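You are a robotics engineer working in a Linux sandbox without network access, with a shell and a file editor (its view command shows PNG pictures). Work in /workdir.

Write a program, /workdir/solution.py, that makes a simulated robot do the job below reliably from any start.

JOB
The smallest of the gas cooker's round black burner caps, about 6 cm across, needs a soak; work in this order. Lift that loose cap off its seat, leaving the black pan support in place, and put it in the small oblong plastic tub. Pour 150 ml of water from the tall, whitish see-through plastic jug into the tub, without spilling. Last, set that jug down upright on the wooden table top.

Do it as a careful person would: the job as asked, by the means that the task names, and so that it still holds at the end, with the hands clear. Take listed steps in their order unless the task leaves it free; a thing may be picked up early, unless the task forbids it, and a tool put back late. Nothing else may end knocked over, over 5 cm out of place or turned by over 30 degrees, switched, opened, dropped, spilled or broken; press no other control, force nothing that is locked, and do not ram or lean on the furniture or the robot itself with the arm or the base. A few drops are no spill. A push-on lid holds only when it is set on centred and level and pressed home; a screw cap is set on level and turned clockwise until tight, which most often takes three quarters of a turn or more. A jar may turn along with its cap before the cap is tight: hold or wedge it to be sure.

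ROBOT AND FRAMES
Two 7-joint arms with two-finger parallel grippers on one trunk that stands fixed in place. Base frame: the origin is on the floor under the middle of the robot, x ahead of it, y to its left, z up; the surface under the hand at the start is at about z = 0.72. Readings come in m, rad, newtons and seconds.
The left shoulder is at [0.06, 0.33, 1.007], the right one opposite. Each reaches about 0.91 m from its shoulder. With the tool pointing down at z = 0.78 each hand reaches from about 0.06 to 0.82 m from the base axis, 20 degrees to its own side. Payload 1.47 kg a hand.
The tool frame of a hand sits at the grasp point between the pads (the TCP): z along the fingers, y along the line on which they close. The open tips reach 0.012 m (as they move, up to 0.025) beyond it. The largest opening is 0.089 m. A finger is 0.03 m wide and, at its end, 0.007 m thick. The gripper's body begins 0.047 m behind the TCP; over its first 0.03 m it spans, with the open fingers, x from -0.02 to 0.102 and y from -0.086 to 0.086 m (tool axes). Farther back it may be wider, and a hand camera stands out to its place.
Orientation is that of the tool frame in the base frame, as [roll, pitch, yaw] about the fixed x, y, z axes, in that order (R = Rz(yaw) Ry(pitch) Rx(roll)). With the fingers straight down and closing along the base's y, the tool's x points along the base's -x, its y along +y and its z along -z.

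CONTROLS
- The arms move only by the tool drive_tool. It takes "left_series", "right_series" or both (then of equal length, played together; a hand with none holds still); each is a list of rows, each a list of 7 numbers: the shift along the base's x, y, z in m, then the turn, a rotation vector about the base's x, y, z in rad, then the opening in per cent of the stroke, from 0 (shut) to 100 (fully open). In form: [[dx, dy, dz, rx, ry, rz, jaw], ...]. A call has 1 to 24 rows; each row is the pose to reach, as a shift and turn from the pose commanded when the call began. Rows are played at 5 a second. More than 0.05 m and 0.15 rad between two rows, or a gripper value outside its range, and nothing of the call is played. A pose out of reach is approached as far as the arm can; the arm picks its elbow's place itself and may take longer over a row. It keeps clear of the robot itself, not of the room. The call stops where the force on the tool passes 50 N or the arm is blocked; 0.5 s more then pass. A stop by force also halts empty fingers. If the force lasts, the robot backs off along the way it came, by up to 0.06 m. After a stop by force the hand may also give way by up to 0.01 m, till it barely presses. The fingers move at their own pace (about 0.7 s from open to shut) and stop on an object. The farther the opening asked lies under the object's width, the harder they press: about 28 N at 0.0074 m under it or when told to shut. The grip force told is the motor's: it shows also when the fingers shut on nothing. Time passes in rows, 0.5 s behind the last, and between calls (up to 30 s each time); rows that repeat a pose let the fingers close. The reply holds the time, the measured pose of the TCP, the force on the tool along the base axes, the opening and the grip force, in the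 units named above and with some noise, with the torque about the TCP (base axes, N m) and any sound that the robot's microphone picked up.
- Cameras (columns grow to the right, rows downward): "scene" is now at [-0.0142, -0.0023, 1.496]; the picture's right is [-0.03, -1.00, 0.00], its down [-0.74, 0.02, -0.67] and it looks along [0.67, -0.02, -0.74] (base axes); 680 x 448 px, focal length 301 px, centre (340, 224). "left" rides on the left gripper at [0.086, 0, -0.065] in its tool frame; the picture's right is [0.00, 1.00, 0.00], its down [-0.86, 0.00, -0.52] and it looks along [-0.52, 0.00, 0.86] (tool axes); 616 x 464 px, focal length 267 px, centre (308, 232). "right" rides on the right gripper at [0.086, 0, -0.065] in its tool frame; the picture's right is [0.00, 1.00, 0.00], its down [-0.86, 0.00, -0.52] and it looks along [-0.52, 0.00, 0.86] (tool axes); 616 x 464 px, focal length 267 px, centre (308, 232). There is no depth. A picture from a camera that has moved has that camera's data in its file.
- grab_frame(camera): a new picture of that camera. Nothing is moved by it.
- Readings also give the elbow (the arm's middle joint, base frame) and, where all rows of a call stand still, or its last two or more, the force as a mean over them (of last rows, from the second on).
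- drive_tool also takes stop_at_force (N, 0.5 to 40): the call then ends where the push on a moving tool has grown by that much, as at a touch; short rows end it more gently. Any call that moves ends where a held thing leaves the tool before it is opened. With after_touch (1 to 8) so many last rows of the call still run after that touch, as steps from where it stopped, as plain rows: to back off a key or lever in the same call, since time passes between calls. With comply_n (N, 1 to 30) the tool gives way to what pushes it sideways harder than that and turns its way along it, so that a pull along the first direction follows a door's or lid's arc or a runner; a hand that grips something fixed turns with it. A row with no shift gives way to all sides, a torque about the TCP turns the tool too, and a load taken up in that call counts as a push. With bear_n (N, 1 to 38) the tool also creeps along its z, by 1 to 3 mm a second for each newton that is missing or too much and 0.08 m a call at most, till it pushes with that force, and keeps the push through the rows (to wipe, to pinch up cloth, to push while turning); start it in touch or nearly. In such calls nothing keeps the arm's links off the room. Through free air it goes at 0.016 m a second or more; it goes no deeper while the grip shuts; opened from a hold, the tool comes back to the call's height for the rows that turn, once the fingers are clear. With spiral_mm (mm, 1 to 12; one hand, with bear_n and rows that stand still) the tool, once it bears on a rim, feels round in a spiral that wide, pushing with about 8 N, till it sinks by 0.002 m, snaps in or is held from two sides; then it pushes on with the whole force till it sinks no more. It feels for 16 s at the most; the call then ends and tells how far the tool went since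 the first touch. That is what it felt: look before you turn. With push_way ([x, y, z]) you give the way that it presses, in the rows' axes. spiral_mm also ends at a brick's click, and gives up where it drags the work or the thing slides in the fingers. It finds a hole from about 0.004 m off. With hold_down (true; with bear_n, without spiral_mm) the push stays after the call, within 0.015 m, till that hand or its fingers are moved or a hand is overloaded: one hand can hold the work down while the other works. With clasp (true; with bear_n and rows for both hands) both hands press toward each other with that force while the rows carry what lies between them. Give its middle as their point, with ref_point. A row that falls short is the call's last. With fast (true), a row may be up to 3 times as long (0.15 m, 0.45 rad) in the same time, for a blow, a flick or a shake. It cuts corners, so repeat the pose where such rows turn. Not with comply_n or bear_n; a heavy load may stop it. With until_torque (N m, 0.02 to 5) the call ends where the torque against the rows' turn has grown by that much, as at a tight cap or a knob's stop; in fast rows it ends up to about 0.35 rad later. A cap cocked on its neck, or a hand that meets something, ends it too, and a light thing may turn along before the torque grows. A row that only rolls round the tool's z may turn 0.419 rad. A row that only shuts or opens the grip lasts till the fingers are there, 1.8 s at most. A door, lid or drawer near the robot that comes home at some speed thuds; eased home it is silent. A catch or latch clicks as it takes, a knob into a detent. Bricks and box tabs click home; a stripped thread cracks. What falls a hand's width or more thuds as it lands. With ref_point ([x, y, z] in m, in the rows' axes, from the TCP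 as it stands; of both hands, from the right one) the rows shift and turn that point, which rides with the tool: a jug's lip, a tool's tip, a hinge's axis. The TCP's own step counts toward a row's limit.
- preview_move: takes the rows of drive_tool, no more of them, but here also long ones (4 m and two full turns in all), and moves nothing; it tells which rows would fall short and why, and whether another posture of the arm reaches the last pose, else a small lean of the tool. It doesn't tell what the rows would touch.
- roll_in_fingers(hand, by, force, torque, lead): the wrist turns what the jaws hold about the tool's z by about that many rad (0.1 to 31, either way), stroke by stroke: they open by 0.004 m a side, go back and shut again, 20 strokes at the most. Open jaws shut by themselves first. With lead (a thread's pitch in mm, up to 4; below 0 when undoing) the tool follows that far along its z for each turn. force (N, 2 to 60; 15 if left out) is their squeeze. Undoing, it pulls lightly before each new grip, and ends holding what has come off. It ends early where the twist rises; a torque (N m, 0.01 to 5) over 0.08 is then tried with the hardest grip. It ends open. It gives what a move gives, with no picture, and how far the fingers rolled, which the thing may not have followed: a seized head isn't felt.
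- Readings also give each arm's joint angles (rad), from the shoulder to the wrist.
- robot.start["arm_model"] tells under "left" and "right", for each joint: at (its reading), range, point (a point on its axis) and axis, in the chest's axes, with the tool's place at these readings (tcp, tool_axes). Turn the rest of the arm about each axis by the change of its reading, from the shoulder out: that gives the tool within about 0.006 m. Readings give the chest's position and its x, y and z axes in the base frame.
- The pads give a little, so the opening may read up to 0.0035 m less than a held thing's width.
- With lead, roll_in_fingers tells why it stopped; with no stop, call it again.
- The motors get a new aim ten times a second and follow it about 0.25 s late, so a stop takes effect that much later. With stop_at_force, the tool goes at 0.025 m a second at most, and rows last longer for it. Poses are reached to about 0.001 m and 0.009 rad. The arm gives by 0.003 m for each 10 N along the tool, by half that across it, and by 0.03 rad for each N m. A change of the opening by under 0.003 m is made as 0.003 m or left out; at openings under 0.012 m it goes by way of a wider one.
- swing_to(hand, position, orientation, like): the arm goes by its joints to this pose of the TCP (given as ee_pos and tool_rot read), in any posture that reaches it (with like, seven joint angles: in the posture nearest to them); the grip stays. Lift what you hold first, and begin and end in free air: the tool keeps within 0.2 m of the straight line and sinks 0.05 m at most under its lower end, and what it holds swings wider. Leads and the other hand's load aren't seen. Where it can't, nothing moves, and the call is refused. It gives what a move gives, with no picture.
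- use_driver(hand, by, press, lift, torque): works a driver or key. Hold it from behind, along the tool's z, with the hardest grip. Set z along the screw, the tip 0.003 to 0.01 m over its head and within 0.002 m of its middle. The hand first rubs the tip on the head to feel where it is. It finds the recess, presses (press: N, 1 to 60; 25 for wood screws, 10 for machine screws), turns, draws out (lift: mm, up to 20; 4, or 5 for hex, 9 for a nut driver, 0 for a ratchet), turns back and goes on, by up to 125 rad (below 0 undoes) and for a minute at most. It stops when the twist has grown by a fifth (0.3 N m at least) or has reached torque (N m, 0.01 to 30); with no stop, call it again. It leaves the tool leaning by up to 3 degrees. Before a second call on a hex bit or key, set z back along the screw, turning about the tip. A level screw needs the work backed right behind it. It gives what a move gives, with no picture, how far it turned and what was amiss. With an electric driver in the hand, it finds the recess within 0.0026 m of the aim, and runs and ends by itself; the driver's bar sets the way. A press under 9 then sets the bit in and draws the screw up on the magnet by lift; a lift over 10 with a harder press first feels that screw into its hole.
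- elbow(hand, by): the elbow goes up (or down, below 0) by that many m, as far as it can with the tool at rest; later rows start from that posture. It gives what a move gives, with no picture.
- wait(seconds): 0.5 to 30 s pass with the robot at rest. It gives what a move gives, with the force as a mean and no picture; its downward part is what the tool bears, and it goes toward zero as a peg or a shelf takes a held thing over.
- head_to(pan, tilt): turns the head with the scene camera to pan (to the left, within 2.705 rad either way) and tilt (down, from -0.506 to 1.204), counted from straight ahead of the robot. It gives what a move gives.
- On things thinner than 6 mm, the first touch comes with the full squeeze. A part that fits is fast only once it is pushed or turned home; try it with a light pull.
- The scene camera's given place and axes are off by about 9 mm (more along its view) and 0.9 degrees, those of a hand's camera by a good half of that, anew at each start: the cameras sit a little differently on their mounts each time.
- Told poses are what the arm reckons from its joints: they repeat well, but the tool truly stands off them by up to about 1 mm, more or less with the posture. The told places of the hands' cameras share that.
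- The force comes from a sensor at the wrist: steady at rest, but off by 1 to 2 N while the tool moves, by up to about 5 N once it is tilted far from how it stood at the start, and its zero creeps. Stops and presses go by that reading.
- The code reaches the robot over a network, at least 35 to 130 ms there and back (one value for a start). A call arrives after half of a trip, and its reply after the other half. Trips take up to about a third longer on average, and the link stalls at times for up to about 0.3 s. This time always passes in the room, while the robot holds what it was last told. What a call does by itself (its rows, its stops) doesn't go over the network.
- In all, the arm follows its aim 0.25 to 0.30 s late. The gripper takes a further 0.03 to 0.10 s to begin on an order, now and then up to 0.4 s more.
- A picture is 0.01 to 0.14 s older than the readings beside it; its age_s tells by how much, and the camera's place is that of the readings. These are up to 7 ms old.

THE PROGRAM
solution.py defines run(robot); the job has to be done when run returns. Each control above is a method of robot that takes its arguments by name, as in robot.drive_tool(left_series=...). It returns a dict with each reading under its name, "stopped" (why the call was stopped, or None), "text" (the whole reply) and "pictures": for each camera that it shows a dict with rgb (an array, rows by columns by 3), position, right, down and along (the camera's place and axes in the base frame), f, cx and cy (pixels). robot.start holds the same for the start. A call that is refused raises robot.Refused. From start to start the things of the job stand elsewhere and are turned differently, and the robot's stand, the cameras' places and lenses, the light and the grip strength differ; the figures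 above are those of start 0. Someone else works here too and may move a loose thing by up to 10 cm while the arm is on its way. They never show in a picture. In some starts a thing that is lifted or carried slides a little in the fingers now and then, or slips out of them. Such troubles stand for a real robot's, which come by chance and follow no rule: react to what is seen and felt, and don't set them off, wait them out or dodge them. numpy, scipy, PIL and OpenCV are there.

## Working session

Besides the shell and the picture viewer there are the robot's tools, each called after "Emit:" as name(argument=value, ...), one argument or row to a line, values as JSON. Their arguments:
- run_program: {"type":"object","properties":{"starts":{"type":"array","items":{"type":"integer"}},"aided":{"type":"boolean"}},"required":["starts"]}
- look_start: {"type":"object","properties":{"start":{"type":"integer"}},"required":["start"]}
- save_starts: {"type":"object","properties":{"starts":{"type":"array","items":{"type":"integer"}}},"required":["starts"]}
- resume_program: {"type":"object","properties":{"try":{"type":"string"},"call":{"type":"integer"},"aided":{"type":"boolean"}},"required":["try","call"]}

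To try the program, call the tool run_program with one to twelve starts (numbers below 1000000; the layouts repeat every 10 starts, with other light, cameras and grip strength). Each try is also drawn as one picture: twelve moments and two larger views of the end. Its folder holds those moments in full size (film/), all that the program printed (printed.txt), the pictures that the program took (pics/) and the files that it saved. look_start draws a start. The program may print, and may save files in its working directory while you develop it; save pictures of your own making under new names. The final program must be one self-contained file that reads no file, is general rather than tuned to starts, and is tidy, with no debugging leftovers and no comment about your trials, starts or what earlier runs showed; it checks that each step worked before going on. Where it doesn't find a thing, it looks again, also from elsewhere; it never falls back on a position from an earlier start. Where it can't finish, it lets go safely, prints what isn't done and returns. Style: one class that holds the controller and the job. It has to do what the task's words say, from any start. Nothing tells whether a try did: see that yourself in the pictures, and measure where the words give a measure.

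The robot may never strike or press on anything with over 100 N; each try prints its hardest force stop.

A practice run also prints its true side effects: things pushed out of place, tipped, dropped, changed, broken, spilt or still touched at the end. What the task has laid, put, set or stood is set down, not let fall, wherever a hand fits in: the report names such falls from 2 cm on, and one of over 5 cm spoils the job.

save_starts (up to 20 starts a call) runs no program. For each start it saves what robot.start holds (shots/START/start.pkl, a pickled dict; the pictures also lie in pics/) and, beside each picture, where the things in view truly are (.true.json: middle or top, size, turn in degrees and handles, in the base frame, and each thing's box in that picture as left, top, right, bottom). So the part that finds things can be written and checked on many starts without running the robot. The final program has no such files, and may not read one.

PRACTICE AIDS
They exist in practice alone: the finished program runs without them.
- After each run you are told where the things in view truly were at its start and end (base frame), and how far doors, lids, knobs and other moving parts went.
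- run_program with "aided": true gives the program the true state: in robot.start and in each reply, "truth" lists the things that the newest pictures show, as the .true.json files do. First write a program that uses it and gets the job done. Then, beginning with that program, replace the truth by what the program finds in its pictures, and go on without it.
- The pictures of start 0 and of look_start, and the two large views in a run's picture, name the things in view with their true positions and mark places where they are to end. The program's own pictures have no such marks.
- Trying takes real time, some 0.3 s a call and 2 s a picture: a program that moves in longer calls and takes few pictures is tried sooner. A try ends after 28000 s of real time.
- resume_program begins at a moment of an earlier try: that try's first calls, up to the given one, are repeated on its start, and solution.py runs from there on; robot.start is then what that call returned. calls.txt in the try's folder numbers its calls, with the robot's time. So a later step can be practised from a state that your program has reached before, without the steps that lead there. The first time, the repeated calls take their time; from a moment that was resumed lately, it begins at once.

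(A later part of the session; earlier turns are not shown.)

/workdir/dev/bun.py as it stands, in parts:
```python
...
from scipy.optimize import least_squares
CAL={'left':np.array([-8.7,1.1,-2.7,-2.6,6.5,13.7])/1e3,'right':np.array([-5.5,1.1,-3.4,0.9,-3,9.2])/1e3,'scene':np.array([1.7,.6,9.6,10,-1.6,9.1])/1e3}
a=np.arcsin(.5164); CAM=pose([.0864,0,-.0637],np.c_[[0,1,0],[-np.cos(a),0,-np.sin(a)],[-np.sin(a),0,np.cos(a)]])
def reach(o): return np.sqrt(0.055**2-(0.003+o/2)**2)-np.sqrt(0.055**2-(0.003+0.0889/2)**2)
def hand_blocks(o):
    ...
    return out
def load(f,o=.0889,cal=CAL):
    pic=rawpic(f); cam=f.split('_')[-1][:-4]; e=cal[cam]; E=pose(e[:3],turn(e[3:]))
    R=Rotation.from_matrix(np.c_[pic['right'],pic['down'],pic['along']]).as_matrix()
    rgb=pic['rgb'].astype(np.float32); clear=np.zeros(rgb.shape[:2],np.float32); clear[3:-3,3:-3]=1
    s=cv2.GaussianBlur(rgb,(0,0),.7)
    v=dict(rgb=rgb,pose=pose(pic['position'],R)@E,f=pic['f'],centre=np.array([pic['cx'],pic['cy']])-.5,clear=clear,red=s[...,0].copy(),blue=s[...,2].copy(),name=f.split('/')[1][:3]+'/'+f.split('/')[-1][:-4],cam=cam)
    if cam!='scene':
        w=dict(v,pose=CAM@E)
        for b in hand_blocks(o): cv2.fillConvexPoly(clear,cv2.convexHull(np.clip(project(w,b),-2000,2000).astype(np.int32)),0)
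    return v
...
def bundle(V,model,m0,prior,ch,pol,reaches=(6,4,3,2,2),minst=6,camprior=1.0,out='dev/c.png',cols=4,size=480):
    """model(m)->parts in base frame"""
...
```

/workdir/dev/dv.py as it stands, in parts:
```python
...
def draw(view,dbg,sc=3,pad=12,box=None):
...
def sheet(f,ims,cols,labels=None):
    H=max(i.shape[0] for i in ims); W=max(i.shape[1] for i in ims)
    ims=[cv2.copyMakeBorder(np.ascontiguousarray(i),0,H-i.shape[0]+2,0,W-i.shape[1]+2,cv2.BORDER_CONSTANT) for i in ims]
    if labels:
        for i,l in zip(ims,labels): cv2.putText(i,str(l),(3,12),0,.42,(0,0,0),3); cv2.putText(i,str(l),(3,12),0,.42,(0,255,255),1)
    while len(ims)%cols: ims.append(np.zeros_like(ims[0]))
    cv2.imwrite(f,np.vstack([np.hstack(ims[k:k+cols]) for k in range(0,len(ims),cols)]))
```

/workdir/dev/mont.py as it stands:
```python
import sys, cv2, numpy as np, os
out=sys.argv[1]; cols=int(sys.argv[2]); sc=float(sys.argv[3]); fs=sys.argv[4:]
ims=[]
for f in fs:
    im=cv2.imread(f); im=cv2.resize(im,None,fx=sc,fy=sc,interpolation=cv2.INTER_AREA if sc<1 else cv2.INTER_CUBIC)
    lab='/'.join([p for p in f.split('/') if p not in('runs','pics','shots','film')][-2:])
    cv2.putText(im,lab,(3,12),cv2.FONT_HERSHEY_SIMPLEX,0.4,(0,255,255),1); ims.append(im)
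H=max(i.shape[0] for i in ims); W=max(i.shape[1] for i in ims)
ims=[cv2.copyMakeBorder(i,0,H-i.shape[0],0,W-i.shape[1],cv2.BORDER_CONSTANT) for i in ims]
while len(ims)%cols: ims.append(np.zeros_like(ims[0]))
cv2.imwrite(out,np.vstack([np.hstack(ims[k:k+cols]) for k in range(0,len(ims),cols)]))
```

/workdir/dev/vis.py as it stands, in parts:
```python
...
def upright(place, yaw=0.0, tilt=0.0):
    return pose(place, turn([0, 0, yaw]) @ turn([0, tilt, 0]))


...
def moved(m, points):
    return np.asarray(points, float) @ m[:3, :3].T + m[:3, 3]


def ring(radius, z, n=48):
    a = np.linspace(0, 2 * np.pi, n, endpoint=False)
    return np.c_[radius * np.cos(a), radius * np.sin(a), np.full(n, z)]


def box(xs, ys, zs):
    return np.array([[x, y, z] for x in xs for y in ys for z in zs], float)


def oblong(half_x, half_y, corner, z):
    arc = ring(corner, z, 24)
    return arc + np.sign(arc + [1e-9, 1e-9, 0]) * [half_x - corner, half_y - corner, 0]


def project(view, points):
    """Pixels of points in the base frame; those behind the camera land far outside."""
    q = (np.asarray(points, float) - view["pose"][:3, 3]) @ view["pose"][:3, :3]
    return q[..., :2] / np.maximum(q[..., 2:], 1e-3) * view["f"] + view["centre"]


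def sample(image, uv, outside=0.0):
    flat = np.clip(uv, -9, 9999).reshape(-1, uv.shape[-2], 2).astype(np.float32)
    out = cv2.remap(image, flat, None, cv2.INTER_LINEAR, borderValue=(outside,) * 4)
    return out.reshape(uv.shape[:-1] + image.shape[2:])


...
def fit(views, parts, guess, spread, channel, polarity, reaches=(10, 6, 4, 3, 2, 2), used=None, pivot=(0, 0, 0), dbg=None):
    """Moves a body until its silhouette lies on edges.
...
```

View /workdir/dev/c.png

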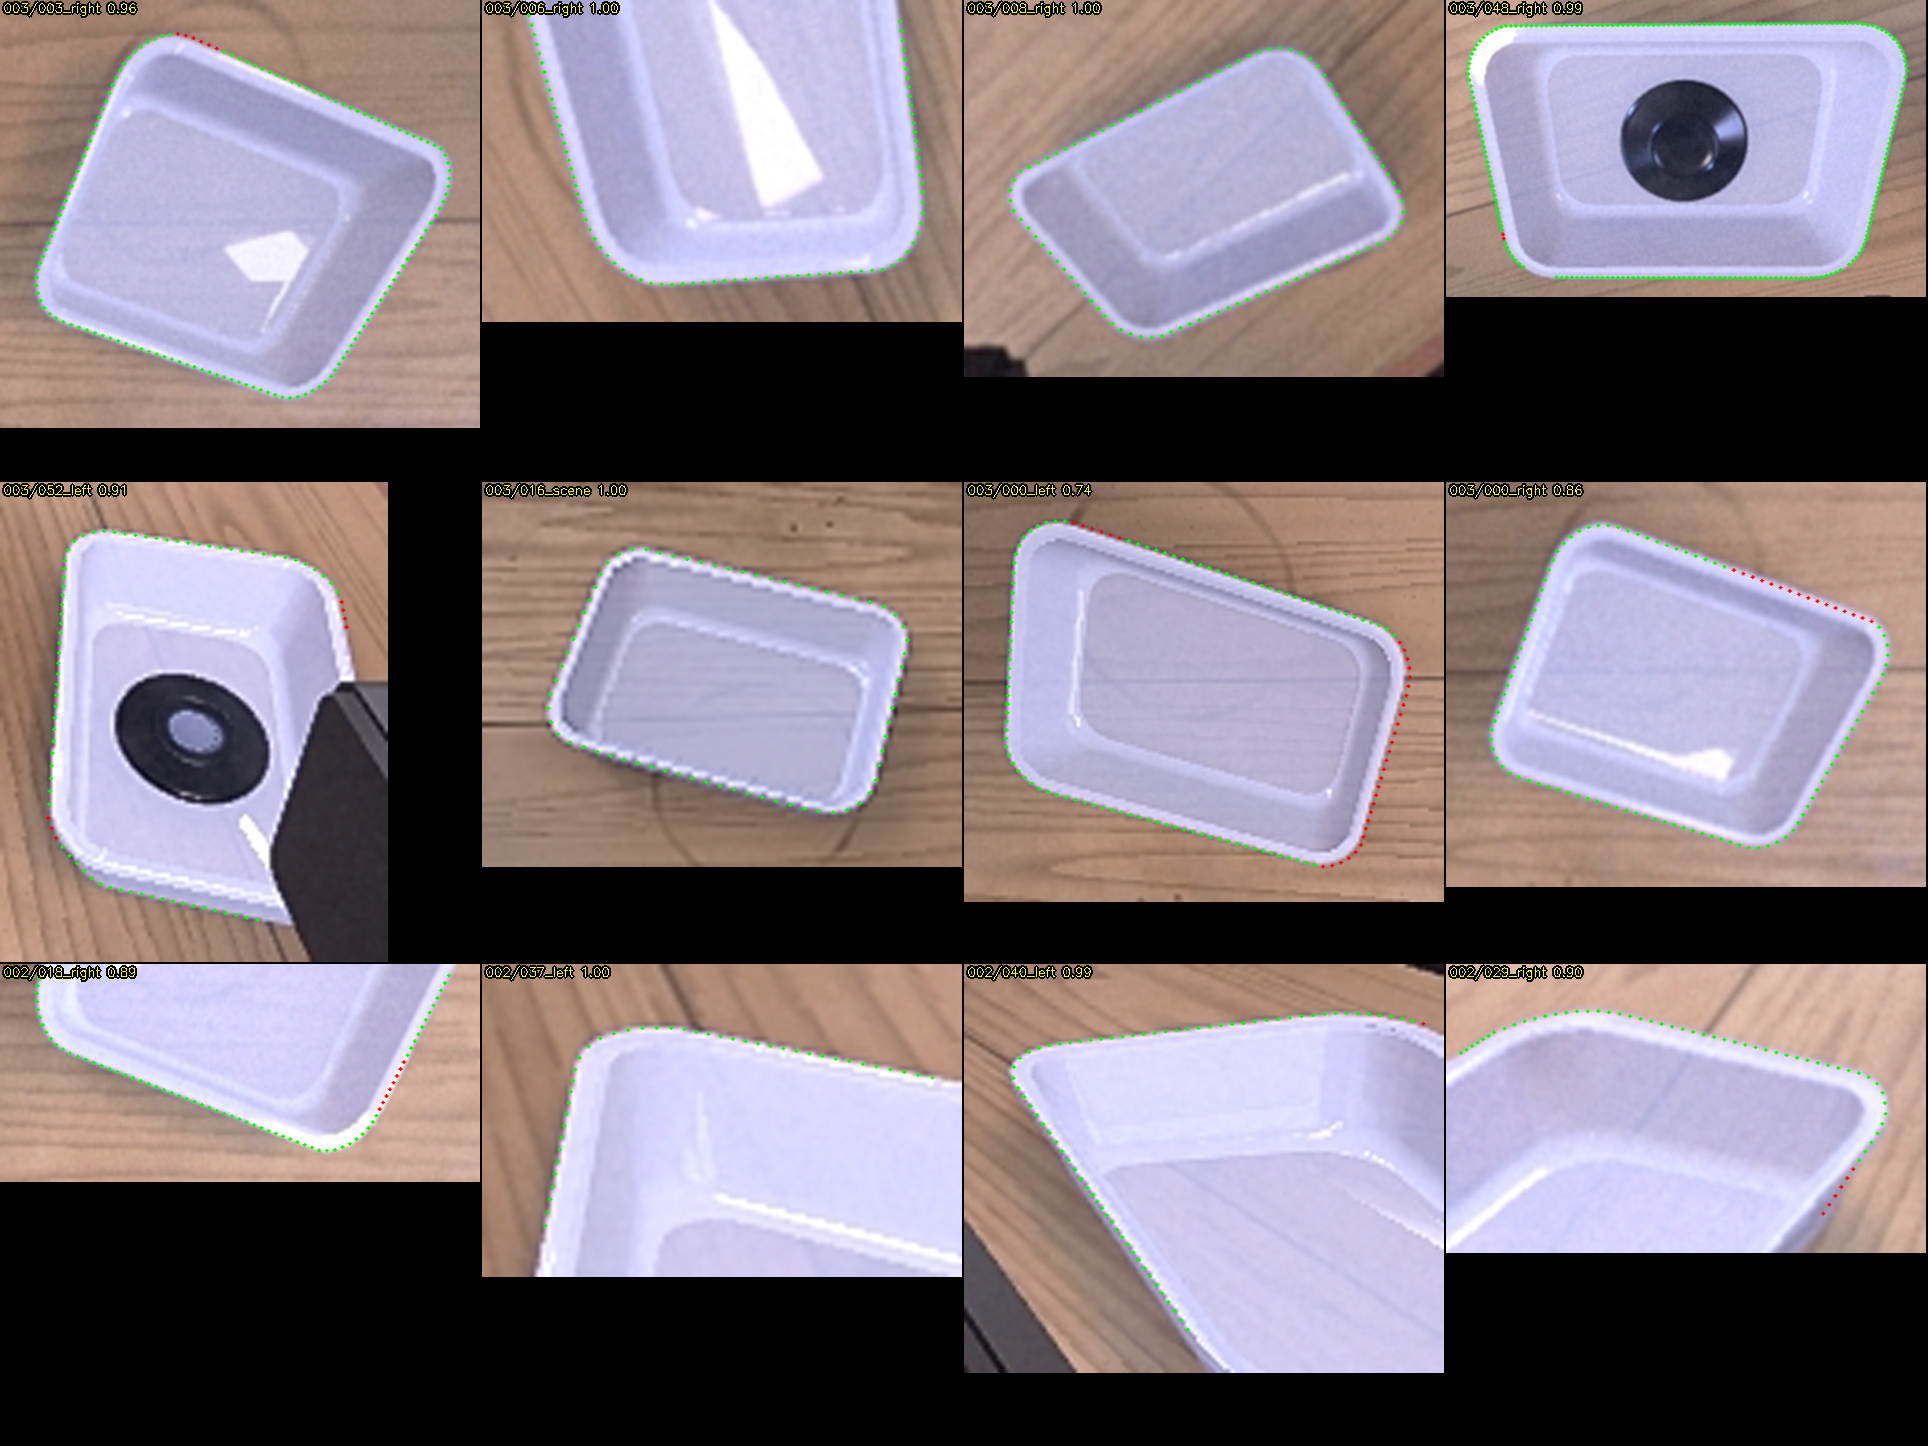

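View /workdir/dev/c2.png

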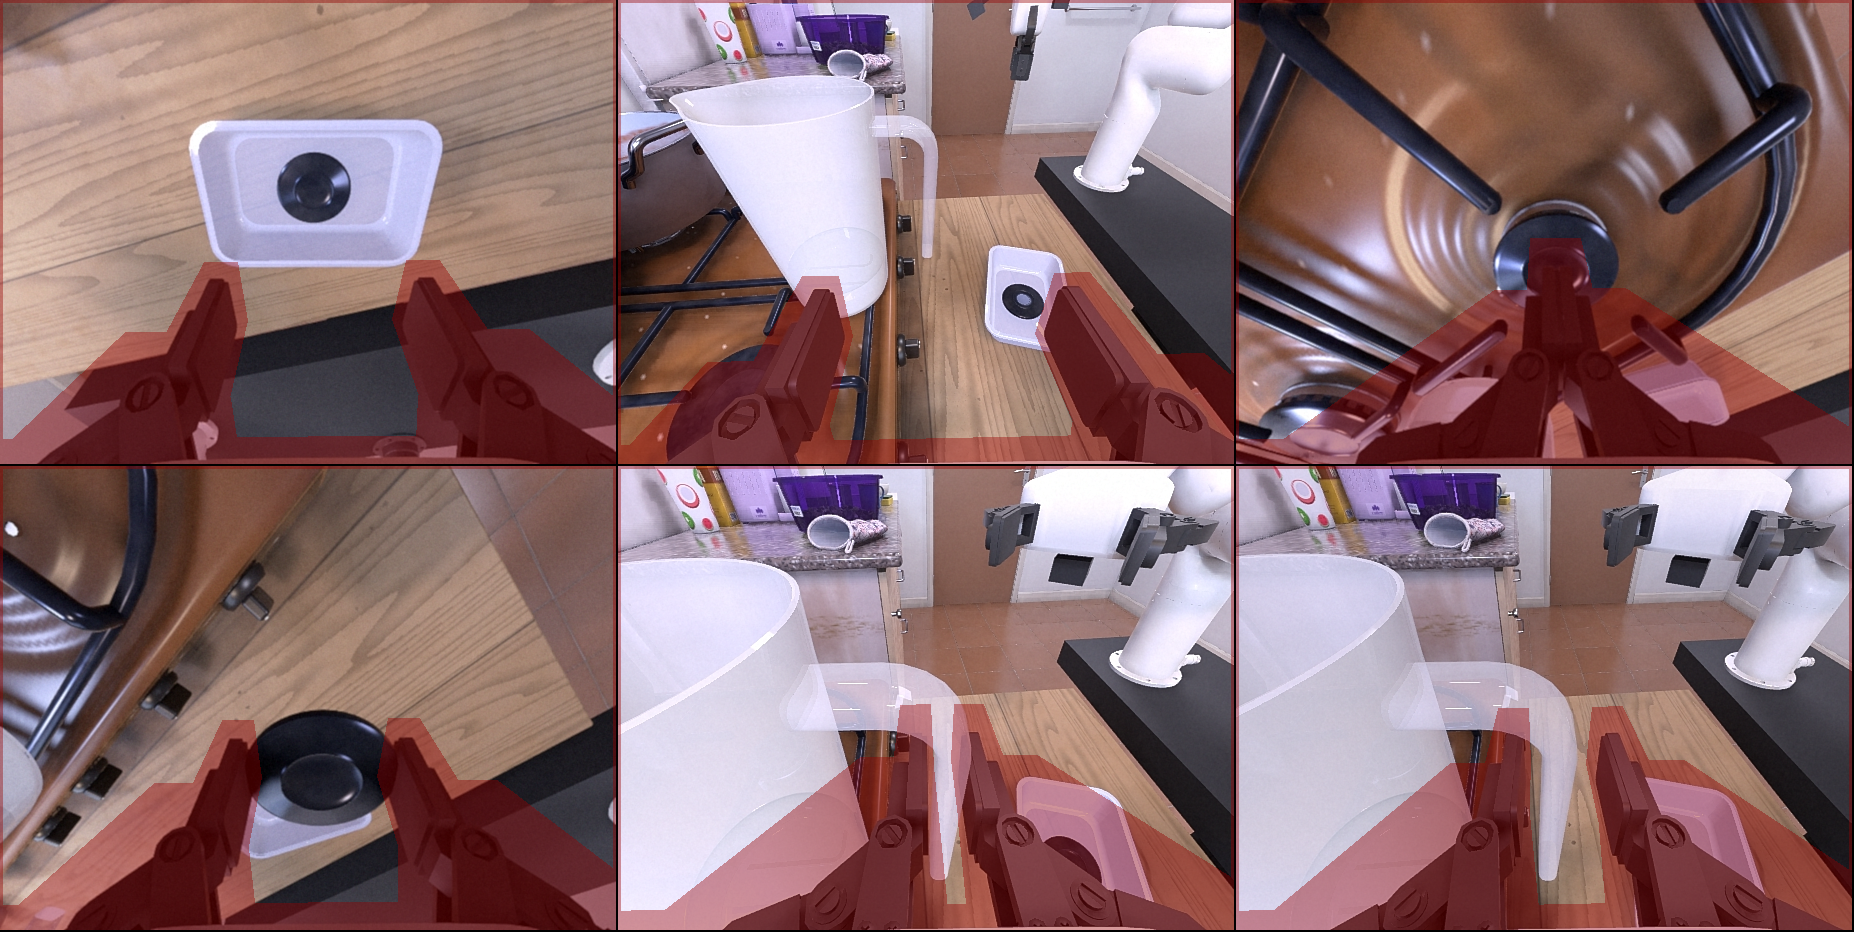

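```bash
cd /workdir && python3 - <<'EOF'
import re
s=open('dev/bun.py').read()
a=s.index('def reach(o)'); b=s.index('def load(')
s=s[:a]+'''def reach(o): return np.sqrt(0.055**2-(o/2-.009)**2)-0.042
def hand_blocks(o):
    dz=reach(o); out=[box([-.02,.030],[-.09,.09],[-.06,-.047])]
    for s in(-1,1):
        out.append(box([-.016,.018],[s*(o/2-.0015),s*(o/2+.0105)],[-.05+dz,.0135+dz]))
        out.append(box([-.016,.017],[s*(o/2),s*(o/2+.021)],[-.06+dz,-.024+dz]))
        out.append(np.vstack([box([-.012,.012],[s*(o/2+.02)],[-.03+dz]),box([-.012,.012],[0,s*(o/2+.062)],[-.07+dz]),box([-.012,.012],[s*(o/2+.055)],[-.045+dz])]) if 0 else box([-.012,.013],[s*(o/2+.005),s*(o/2+.058)],[-.07+dz,-.044+dz]))
    return out
'''+s[b:]
s=s.replace("np.array([-5.5,1.1,-3.4,0.9,-3,9.2])","np.array([-5.9,1.4,-3.3,2.5,0,9.5])")
open('dev/bun.py','w').write(s)
EOF
cat > dev/t_jug.py <<'EOF'
from bun import *
R='runs/003_start0/pics/'; Q='runs/002_start0/pics/'
V=[load(R+'052_left.png'),load(R+'054_left.png',.034),load(R+'058_left.png',.034),load(R+'059_right.png'),load(R+'016_scene.png'),load(R+'003_right.png'),load(Q+'020_right.png'),load(Q+'037_left.png'),load(Q+'040_left.png'),load(Q+'042_left.png'),load(Q+'029_right.png'),load(Q+'031_right.png')]
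def jug(m):
    r0,r1,H,lip,lz,sz,sw, xo,xi,w,z0,zt,zb,rc,xo0,xi0=m
    body=np.vstack([ring(r0-.003,0,64),ring(r0,.003,64),ring(r1,H,64)])
    rs=r0+(r1-r0)*sz/H
    spout=np.array([[lip,0,lz],[r1*np.cos(sw),r1*np.sin(sw),H],[r1*np.cos(sw),-r1*np.sin(sw),H],[rs,0,sz]])
    bar=np.vstack([box([-xo0,-xi0],[-w,w],[z0]),box([-xo,-xi],[-w,w],[zt-rc])])
    a=np.linspace(0,np.pi/2,5); arc=[(-xo+rc-rc*np.cos(t),zt-rc+rc*np.sin(t)) for t in a]
    corner=np.array([[x,y,z] for x,z in arc+[(-xi,zt-rc),(-xo+rc,zb)] for y in(-w,w)])
    top=box([-xo+rc,-.058],[-w,w],[zb,zt])
    return [body,spout,bar,corner,top]
m0=np.array([.052,.062,.212,.081,.212,.17,.5,.108,.096,.01,.055,.198,.186,.025,.106,.096])
pr=np.array([.003,.003,.002,.003,.003,.02,.2,.003,.003,.003,.004,.003,.003,.005,.004,.004])
def model(m):
    at=upright([m[0],m[1],m[3]],m[2])
    return [moved(at,p) for p in jug(m[4:])]
if __name__=='__main__':
  m=bundle(V,model,np.r_[.635,.026,np.radians(-4),.831,m0],np.r_[.003,.003,.02,.0005,pr],'blue',1,reaches=(8,6,4,3,2,2),size=560)
  ims=[]
  for v in [load(R+'048_right.png',.0756),V[0],load(R+'019_right.png',0),load(R+'039_right.png',.0634),load(R+'063_left.png',.0155),load(R+'058_left.png',.034)]:
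    ims.append((v['rgb']*(0.6+.4*v['clear'][...,None])+(1-v['clear'][...,None])*[60,0,0]).clip(0,255).astype(np.uint8)[...,::-1])
  sheet('dev/c2.png',ims,3)
EOF
time python3 dev/t_jug.py
```

```text
m [637.2127  26.058  -69.2479 833.6626  52.8382  61.8057 209.4762  83.303  209.5274 184.4015 728.8135 108.7318  98.1963   8.7509  50.152  192.1835 181.8241  26.2817 104.9072  94.4857] 
sd [ 0.0914  0.0513  0.5455  0.115   0.0345  0.026   0.0933  0.1958  0.124   0.6216 67.2646  0.0453  0.0593  0.0491  0.1513  0.098   0.1025  0.0936  0.0525  0.0492]
left [-0.2094 -2.2502 -0.9584 -0.6887 -3.5315 -1.4076]
right [ 0.3585  0.114   0.8205 -2.5906 -1.1714 -4.9727]
scene [-1.157  -1.245  -1.3173 -0.515   1.3814 -1.6585]
real	0m41.977s
user	0m47.305s
sys	0m0.188s
```

View /workdir/dev/c.png

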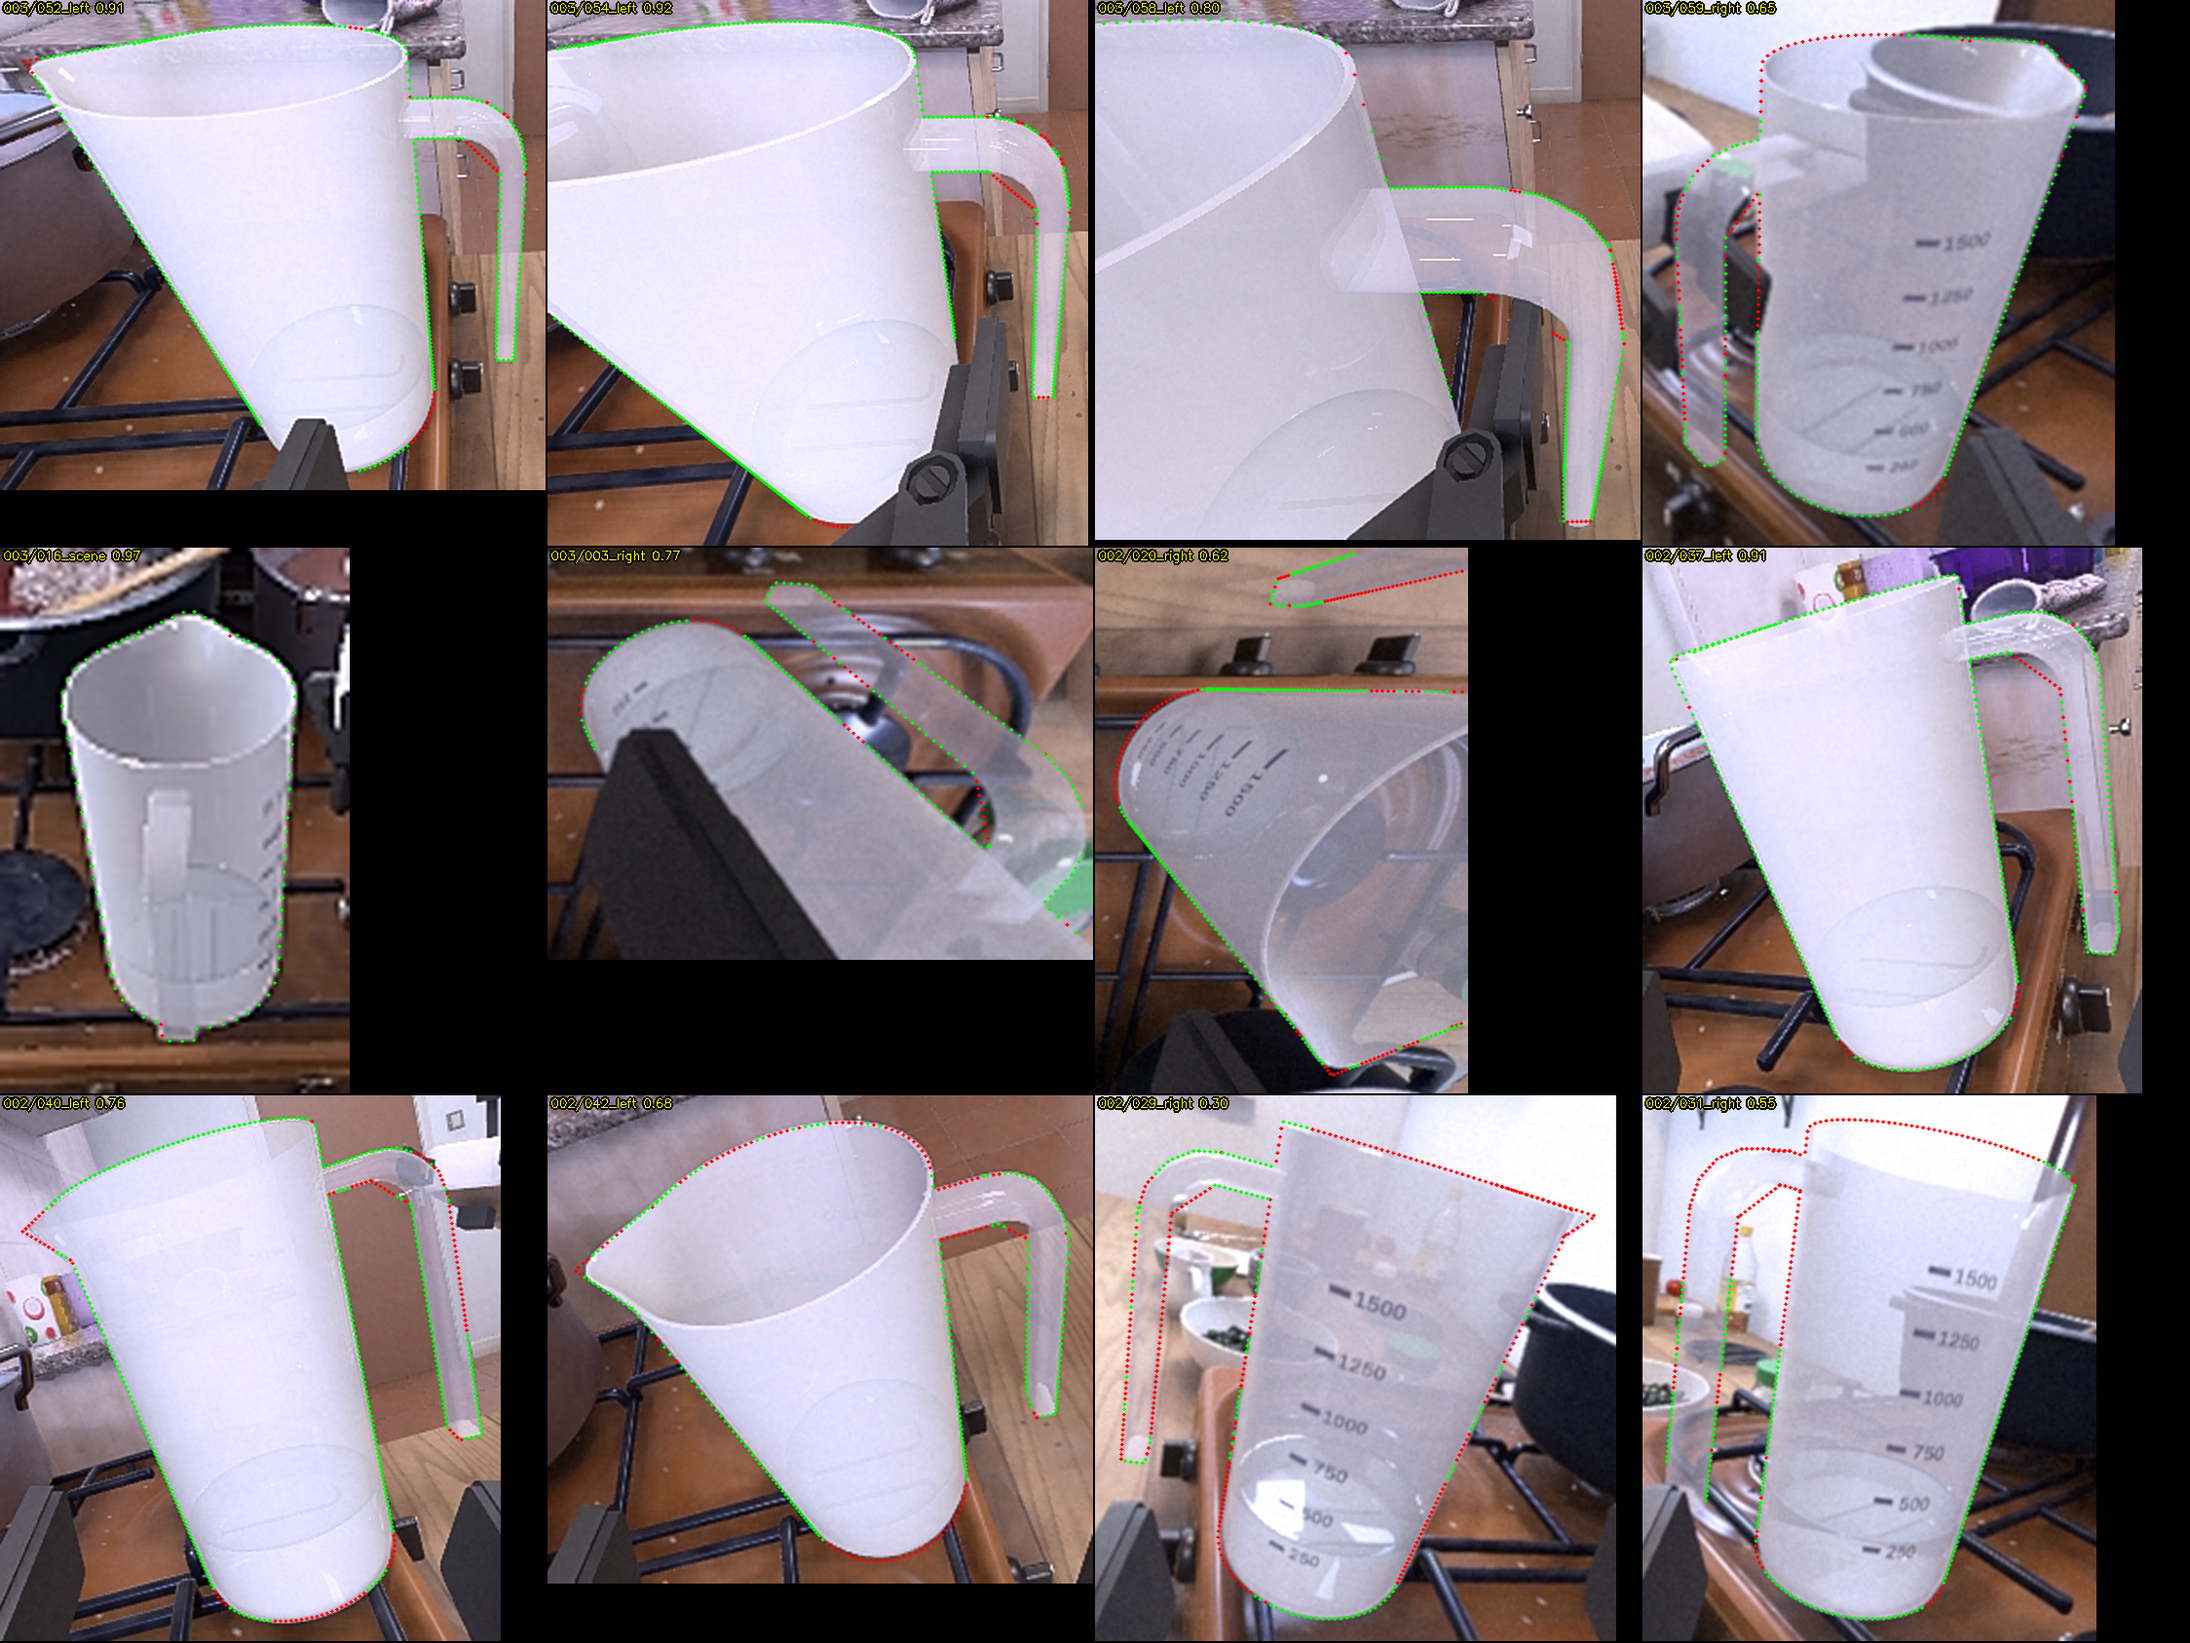

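View /workdir/dev/c2.png

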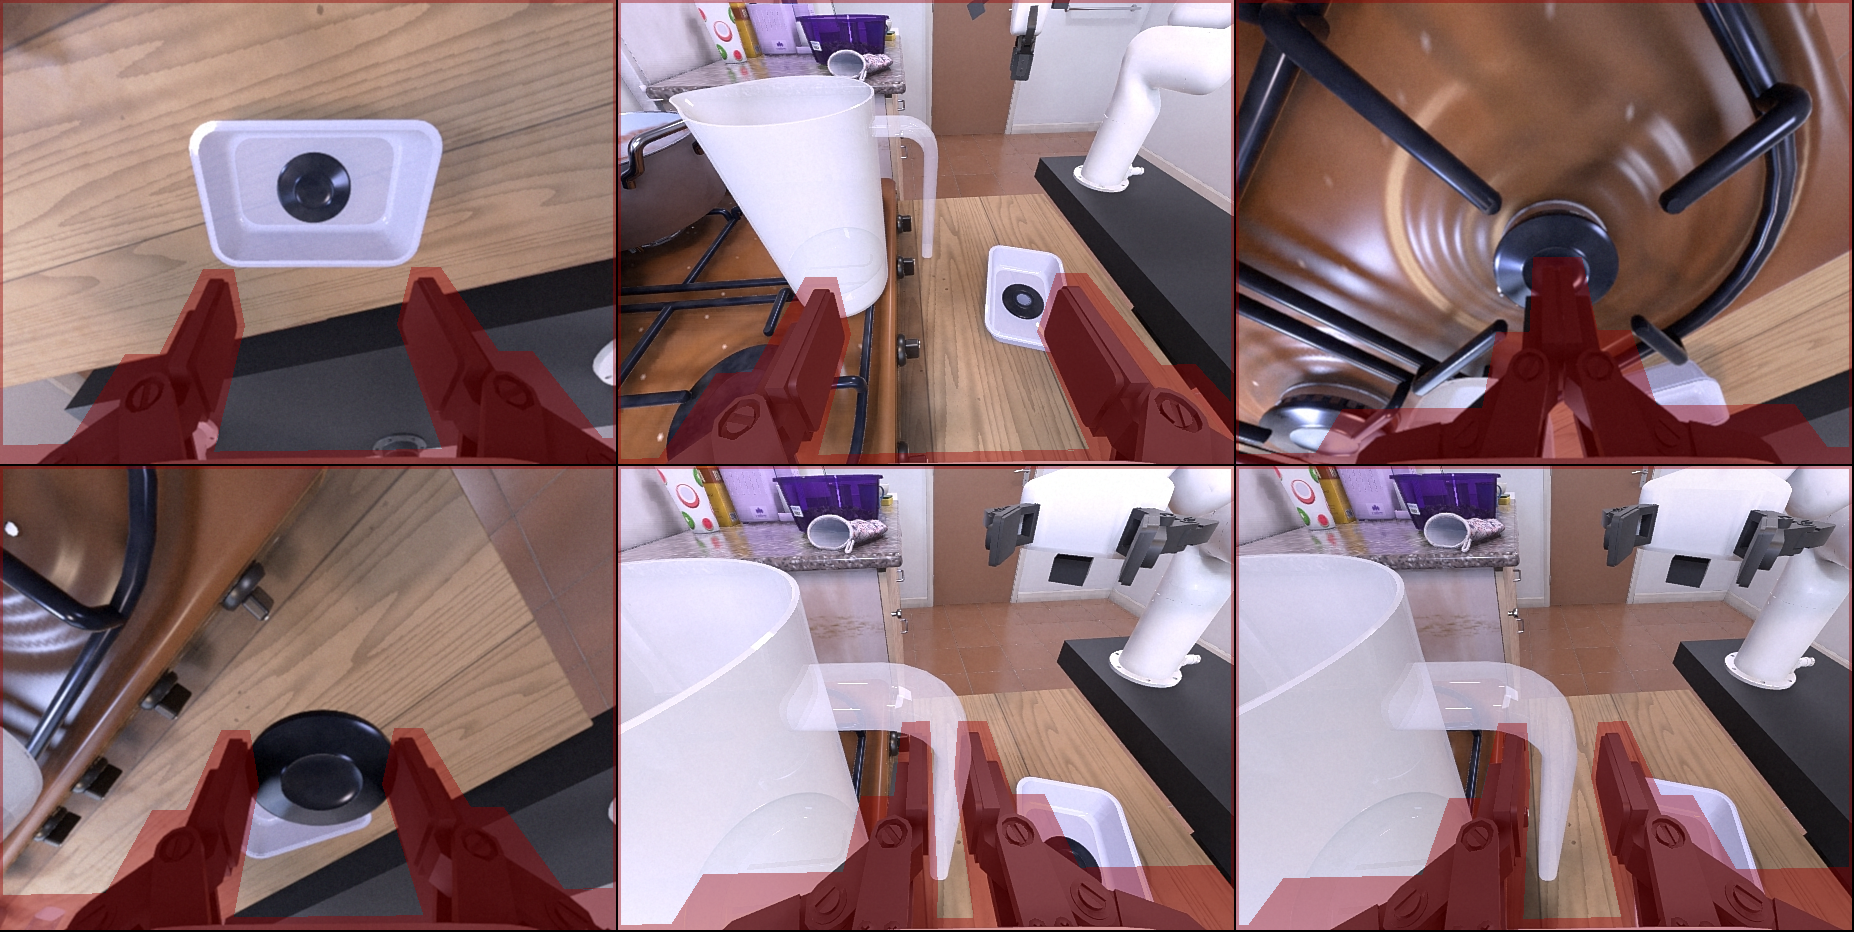

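```bash
cd /workdir && cat > dev/models.py <<'EOF'
from vis import *
def jug_radius(z): return 0.05255+0.0436*z
def jug_parts():
    w=.00875
    body=np.vstack([ring(.0495,.0022,72),ring(jug_radius(.006),.006,72),ring(jug_radius(.212),.212,72)])
    spout=np.array([[.081,.002,.212],[.081,-.002,.212],[.046,.041,.212],[.046,-.041,.212],[.0605,0,.186]])
    bar=np.vstack([box([-.1049,-.0945],[-w,w],[.0528]),box([-.1087,-.0982],[-w,w],[.168])])
    bend=[(-.1087,.168),(-.1067,.1785),(-.101,.187),(-.0925,.1925),(-.0824,.1948)]
    inner=[(-.0982,.168),(-.097,.174),(-.0935,.1795),(-.0885,.183),(-.0824,.1845)]
    knees=[np.array([[x,y,z] for x,z in (bend[i],bend[i+1],inner[i],inner[i+1]) for y in(-w,w)]) for i in range(4)]
    top=box([-.0824,-.058],[-w,w],[.1845,.1948])
    return [body,spout,bar,top]+knees
JUG=jug_parts()
TUB=[np.vstack([oblong(.0606,.088,.0236,.042),oblong(.0606,.088,.0236,.040),oblong(.045,.071,.0166,.001)])]
EOF
cat > dev/t_lev.py <<'EOF'
from bun import *; from models import *; import plt
R='runs/003_start0/pics/'; Q='runs/002_start0/pics/'
V=[load(R+'052_left.png'),load(R+'054_left.png',.034),load(R+'058_left.png',.034),load(R+'063_left.png',.0155),load(R+'069_left.png',.0155),load(R+'059_right.png'),load(R+'070_right.png'),load(R+'016_scene.png'),load(Q+'037_left.png'),load(Q+'040_left.png'),load(Q+'042_left.png'),load(Q+'029_right.png'),load(Q+'031_right.png')]
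ims=[];labs=[]
for v in V:
    lifted=v['name'][4:7] in('069','070')
    g=upright([.6372,.026,.831+.028*lifted],np.radians(-4))
    held=v['name'][4:7] in('069','070','063')
    P,q,vis=fit([v],JUG,g,[.003,.003,.003]+([.02,.02,.02] if held else [.002,.002,.02]),'blue',1,pivot=[-.1,0,.15])
    a=np.linspace(0,2*np.pi,180,endpoint=False); hs=np.arange(.01,.09,.0002)
    out=[]
    for wall in(.0015,):
        r=jug_radius(hs)-wall; c=moved(P,np.c_[0*hs,0*hs,hs]); d=P[:3,3]-v['pose'][:3,3]; a0=np.arctan2(d[1],d[0])
        pts=c[:,None]+r[:,None,None]*np.c_[np.cos(a+a0-np.pi/2),np.sin(a+a0-np.pi/2),0*a]
        uv=project(v,pts); g=v['rgb'][...,0]; I=sample(cv2.GaussianBlur(g,(0,0),.6)-cv2.GaussianBlur(g,(0,0),4),uv)*sample(v['clear'],uv)
        out.append(I)
    im=np.clip(128+out[0][::-1]*14,0,255).astype(np.uint8); im=cv2.cvtColor(cv2.resize(im,(360,400)),cv2.COLOR_GRAY2BGR)
    for h in(.03,.04,.05,.06): cv2.line(im,(0,int(399-(h-.01)/.0002)),(8,int(399-(h-.01)/.0002)),(0,0,255))
    far=np.median(out[0][:,20:70],1); near=np.median(out[0][:,110:160],1)
    print(v['name'],P[:3,3],np.degrees(Rotation.from_matrix(P[:3,:3]).as_euler('ZYX')).round(2),round(q,2),'far %.1f %.1f near %.1f %.1f'%(hs[far.argmin()]*1e3,far.min(),hs[near.argmin()]*1e3,near.min()))
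    ims.append(im); labs.append(v['name'])
sheet('dev/c.png',ims,5,labs)
EOF
time python3 dev/t_lev.py
```

```text
003/052_left [0.6363 0.0263 0.8288] [-4.2  -0.   -0.02] 0.95 far 43.2 -6.4 near 48.0 -3.5
003/054_left [0.6365 0.0264 0.8287] [-4.19  0.02 -0.02] 0.95 far 42.8 -6.4 near 10.0 0.0
003/058_left [0.6366 0.0264 0.8288] [-4.13 -0.01 -0.04] 0.79 far 43.0 -7.3 near 10.0 0.0
003/063_left [0.6324 0.0261 0.8285] [-4.34  0.19 -0.25] 0.84 far 43.4 -7.1 near 10.0 0.0
003/069_left [0.6301 0.0216 0.8542] [-3.75  1.18 -1.85] 0.62 far 33.4 -3.7 near 10.0 0.0
003/059_right [0.6358 0.0257 0.8326] [-3.85  0.02  0.06] 0.79 far 44.8 -5.3 near 49.8 -3.0
003/070_right [0.6271 0.029  0.8565] [-3.73  2.1   0.73] 0.67 far 43.6 -5.1 near 49.8 -2.8
003/016_scene [0.6369 0.0259 0.8305] [-4.    0.    0.01] 0.97 far 42.4 -3.4 near 48.8 -3.3
002/037_left [0.6364 0.0263 0.8285] [-3.94 -0.04 -0.01] 0.94 far 43.8 -6.4 near 47.2 -6.0
002/040_left [0.637  0.0263 0.8284] [-4.13  0.01  0.05] 0.82 far 43.8 -6.4 near 47.0 -7.4
002/042_left [0.6366 0.0264 0.8293] [-4.24  0.02 -0.  ] 0.86 far 42.6 -4.7 near 49.8 -1.1
002/029_right [0.6376 0.0254 0.8325] [-4.34  0.    0.02] 0.48 far 21.8 -5.5 near 47.4 -7.7
002/031_right [0.6365 0.0259 0.832 ] [-4.07  0.05  0.08] 0.53 far 45.2 -6.6 near 43.6 -6.1
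real	0m1.586s
user	0m1.314s
sys	0m0.224s
```

View /workdir/dev/c.png

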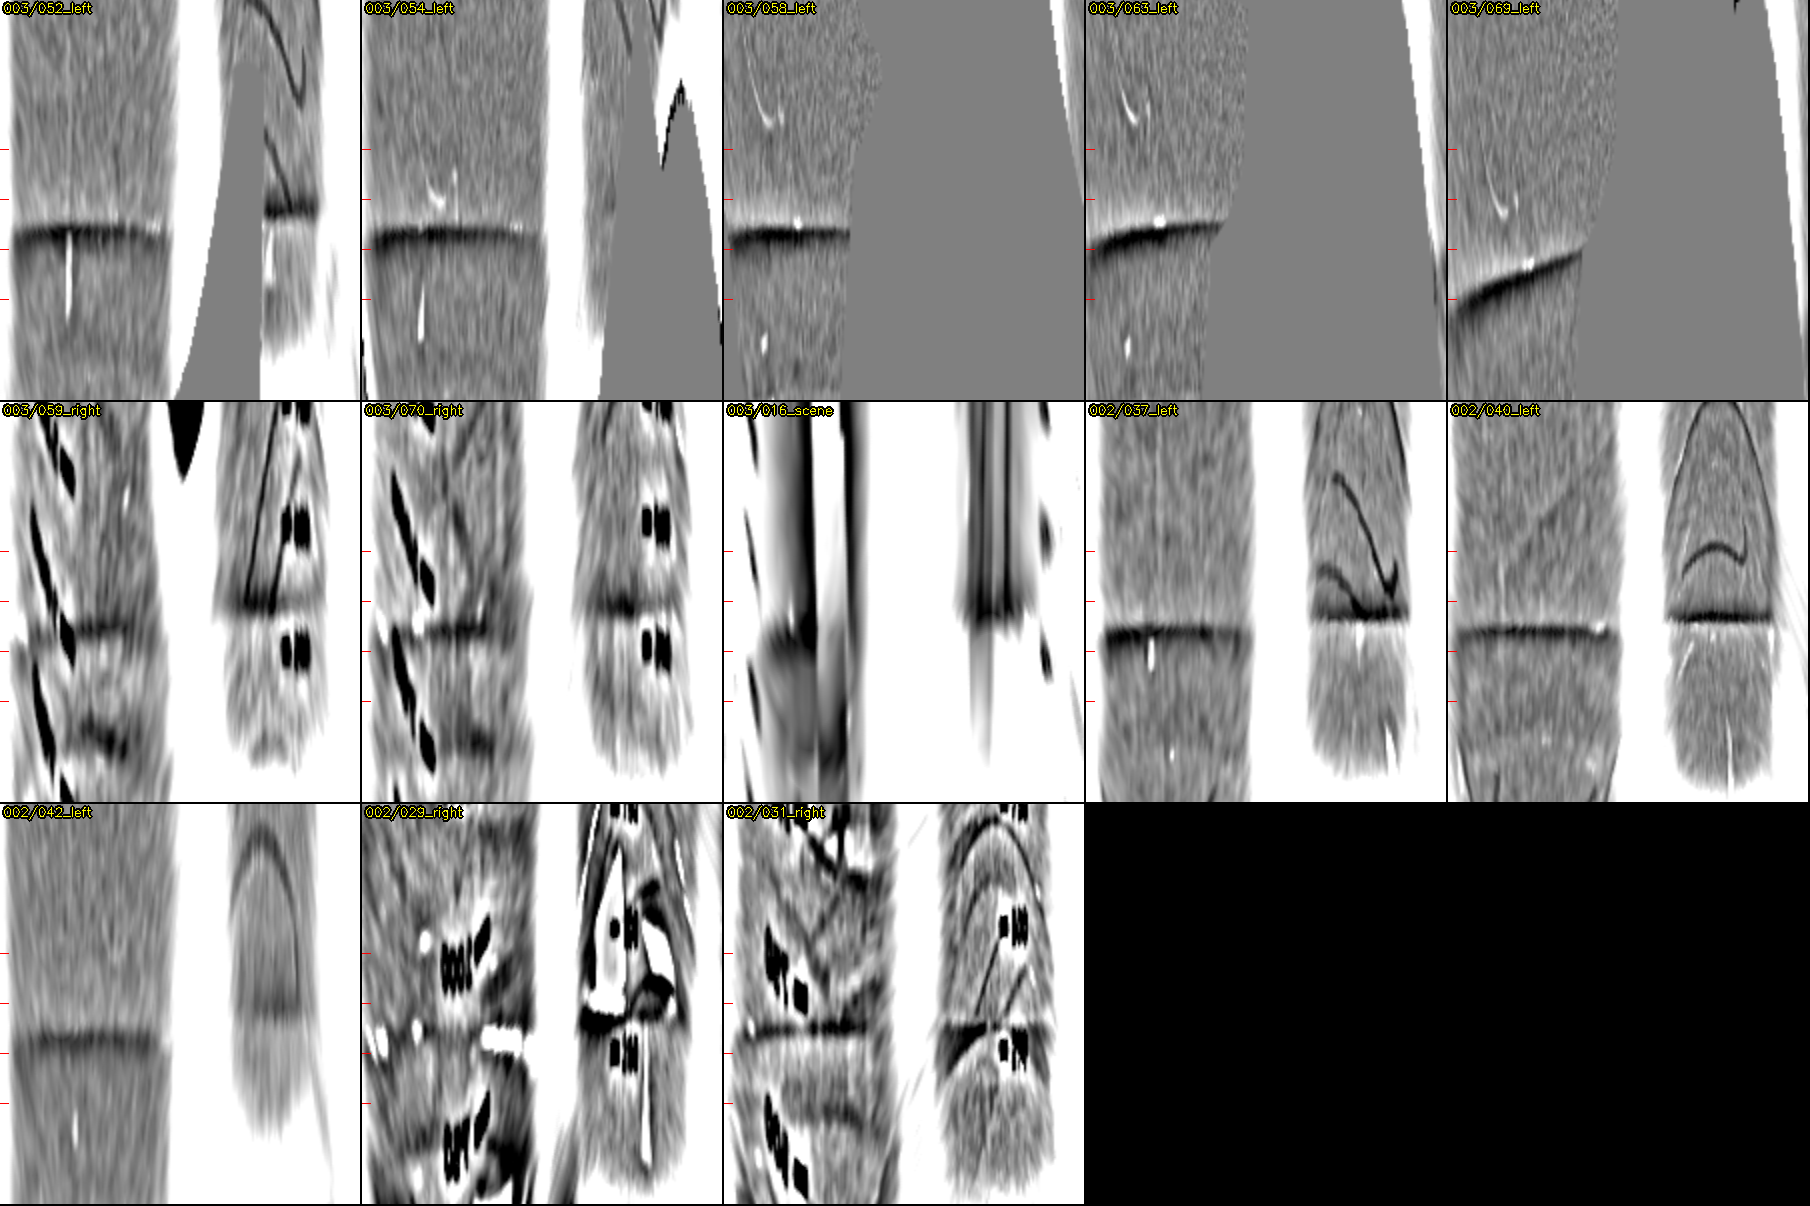

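```bash
cd /workdir && cat > dev/t_lev2.py <<'EOF'
from bun import *; from models import *
R='runs/003_start0/pics/'; Q='runs/004_start0/pics/'
ims=[];labs=[]
for f,g in [(R+'063_left.png',upright([.6365,.0264,.8287],np.radians(-4.1))),(R+'069_left.png',upright([.6365,.0264,.8587],np.radians(-4.1)))]:
  v=load(f,.0155)
  for reaches in [(10,6,4,3,2,2),(24,18,14,10,8,6,5,4,3,3,2,2)]:
    dbg={}; P,q,vis=fit([v],JUG,g,[.003,.003,.003,.02,.02,.02],'blue',1,pivot=[-.1,0,.15],dbg=dbg,reaches=reaches)
    print(v['name'],P[:3,3],np.degrees(Rotation.from_matrix(P[:3,:3]).as_euler('ZYX')).round(2),round(q,2))
    ims.append(draw(v,dbg,sc=2)); labs.append(v['name'])
sheet('dev/c.png',ims,2,labs)
EOF
time python3 dev/t_lev2.py; python3 dev/mont.py dev/m.png 4 0.75 runs/004_start0/pics/{080,100,129,150,171,196}_left.png runs/004_start0/pics/{098,127,148,169,194,248}_right.png
```

```text
003/063_left [0.6324 0.0261 0.8285] [-4.35  0.18 -0.24] 0.84
003/063_left [0.6324 0.0261 0.8285] [-4.34  0.18 -0.25] 0.84
003/069_left [0.6271 0.0288 0.8531] [-4.03  2.3   0.25] 0.84
003/069_left [0.6271 0.0288 0.8531] [-4.07  2.32  0.27] 0.85
real	0m0.851s
user	0m0.920s
sys	0m0.100s
```

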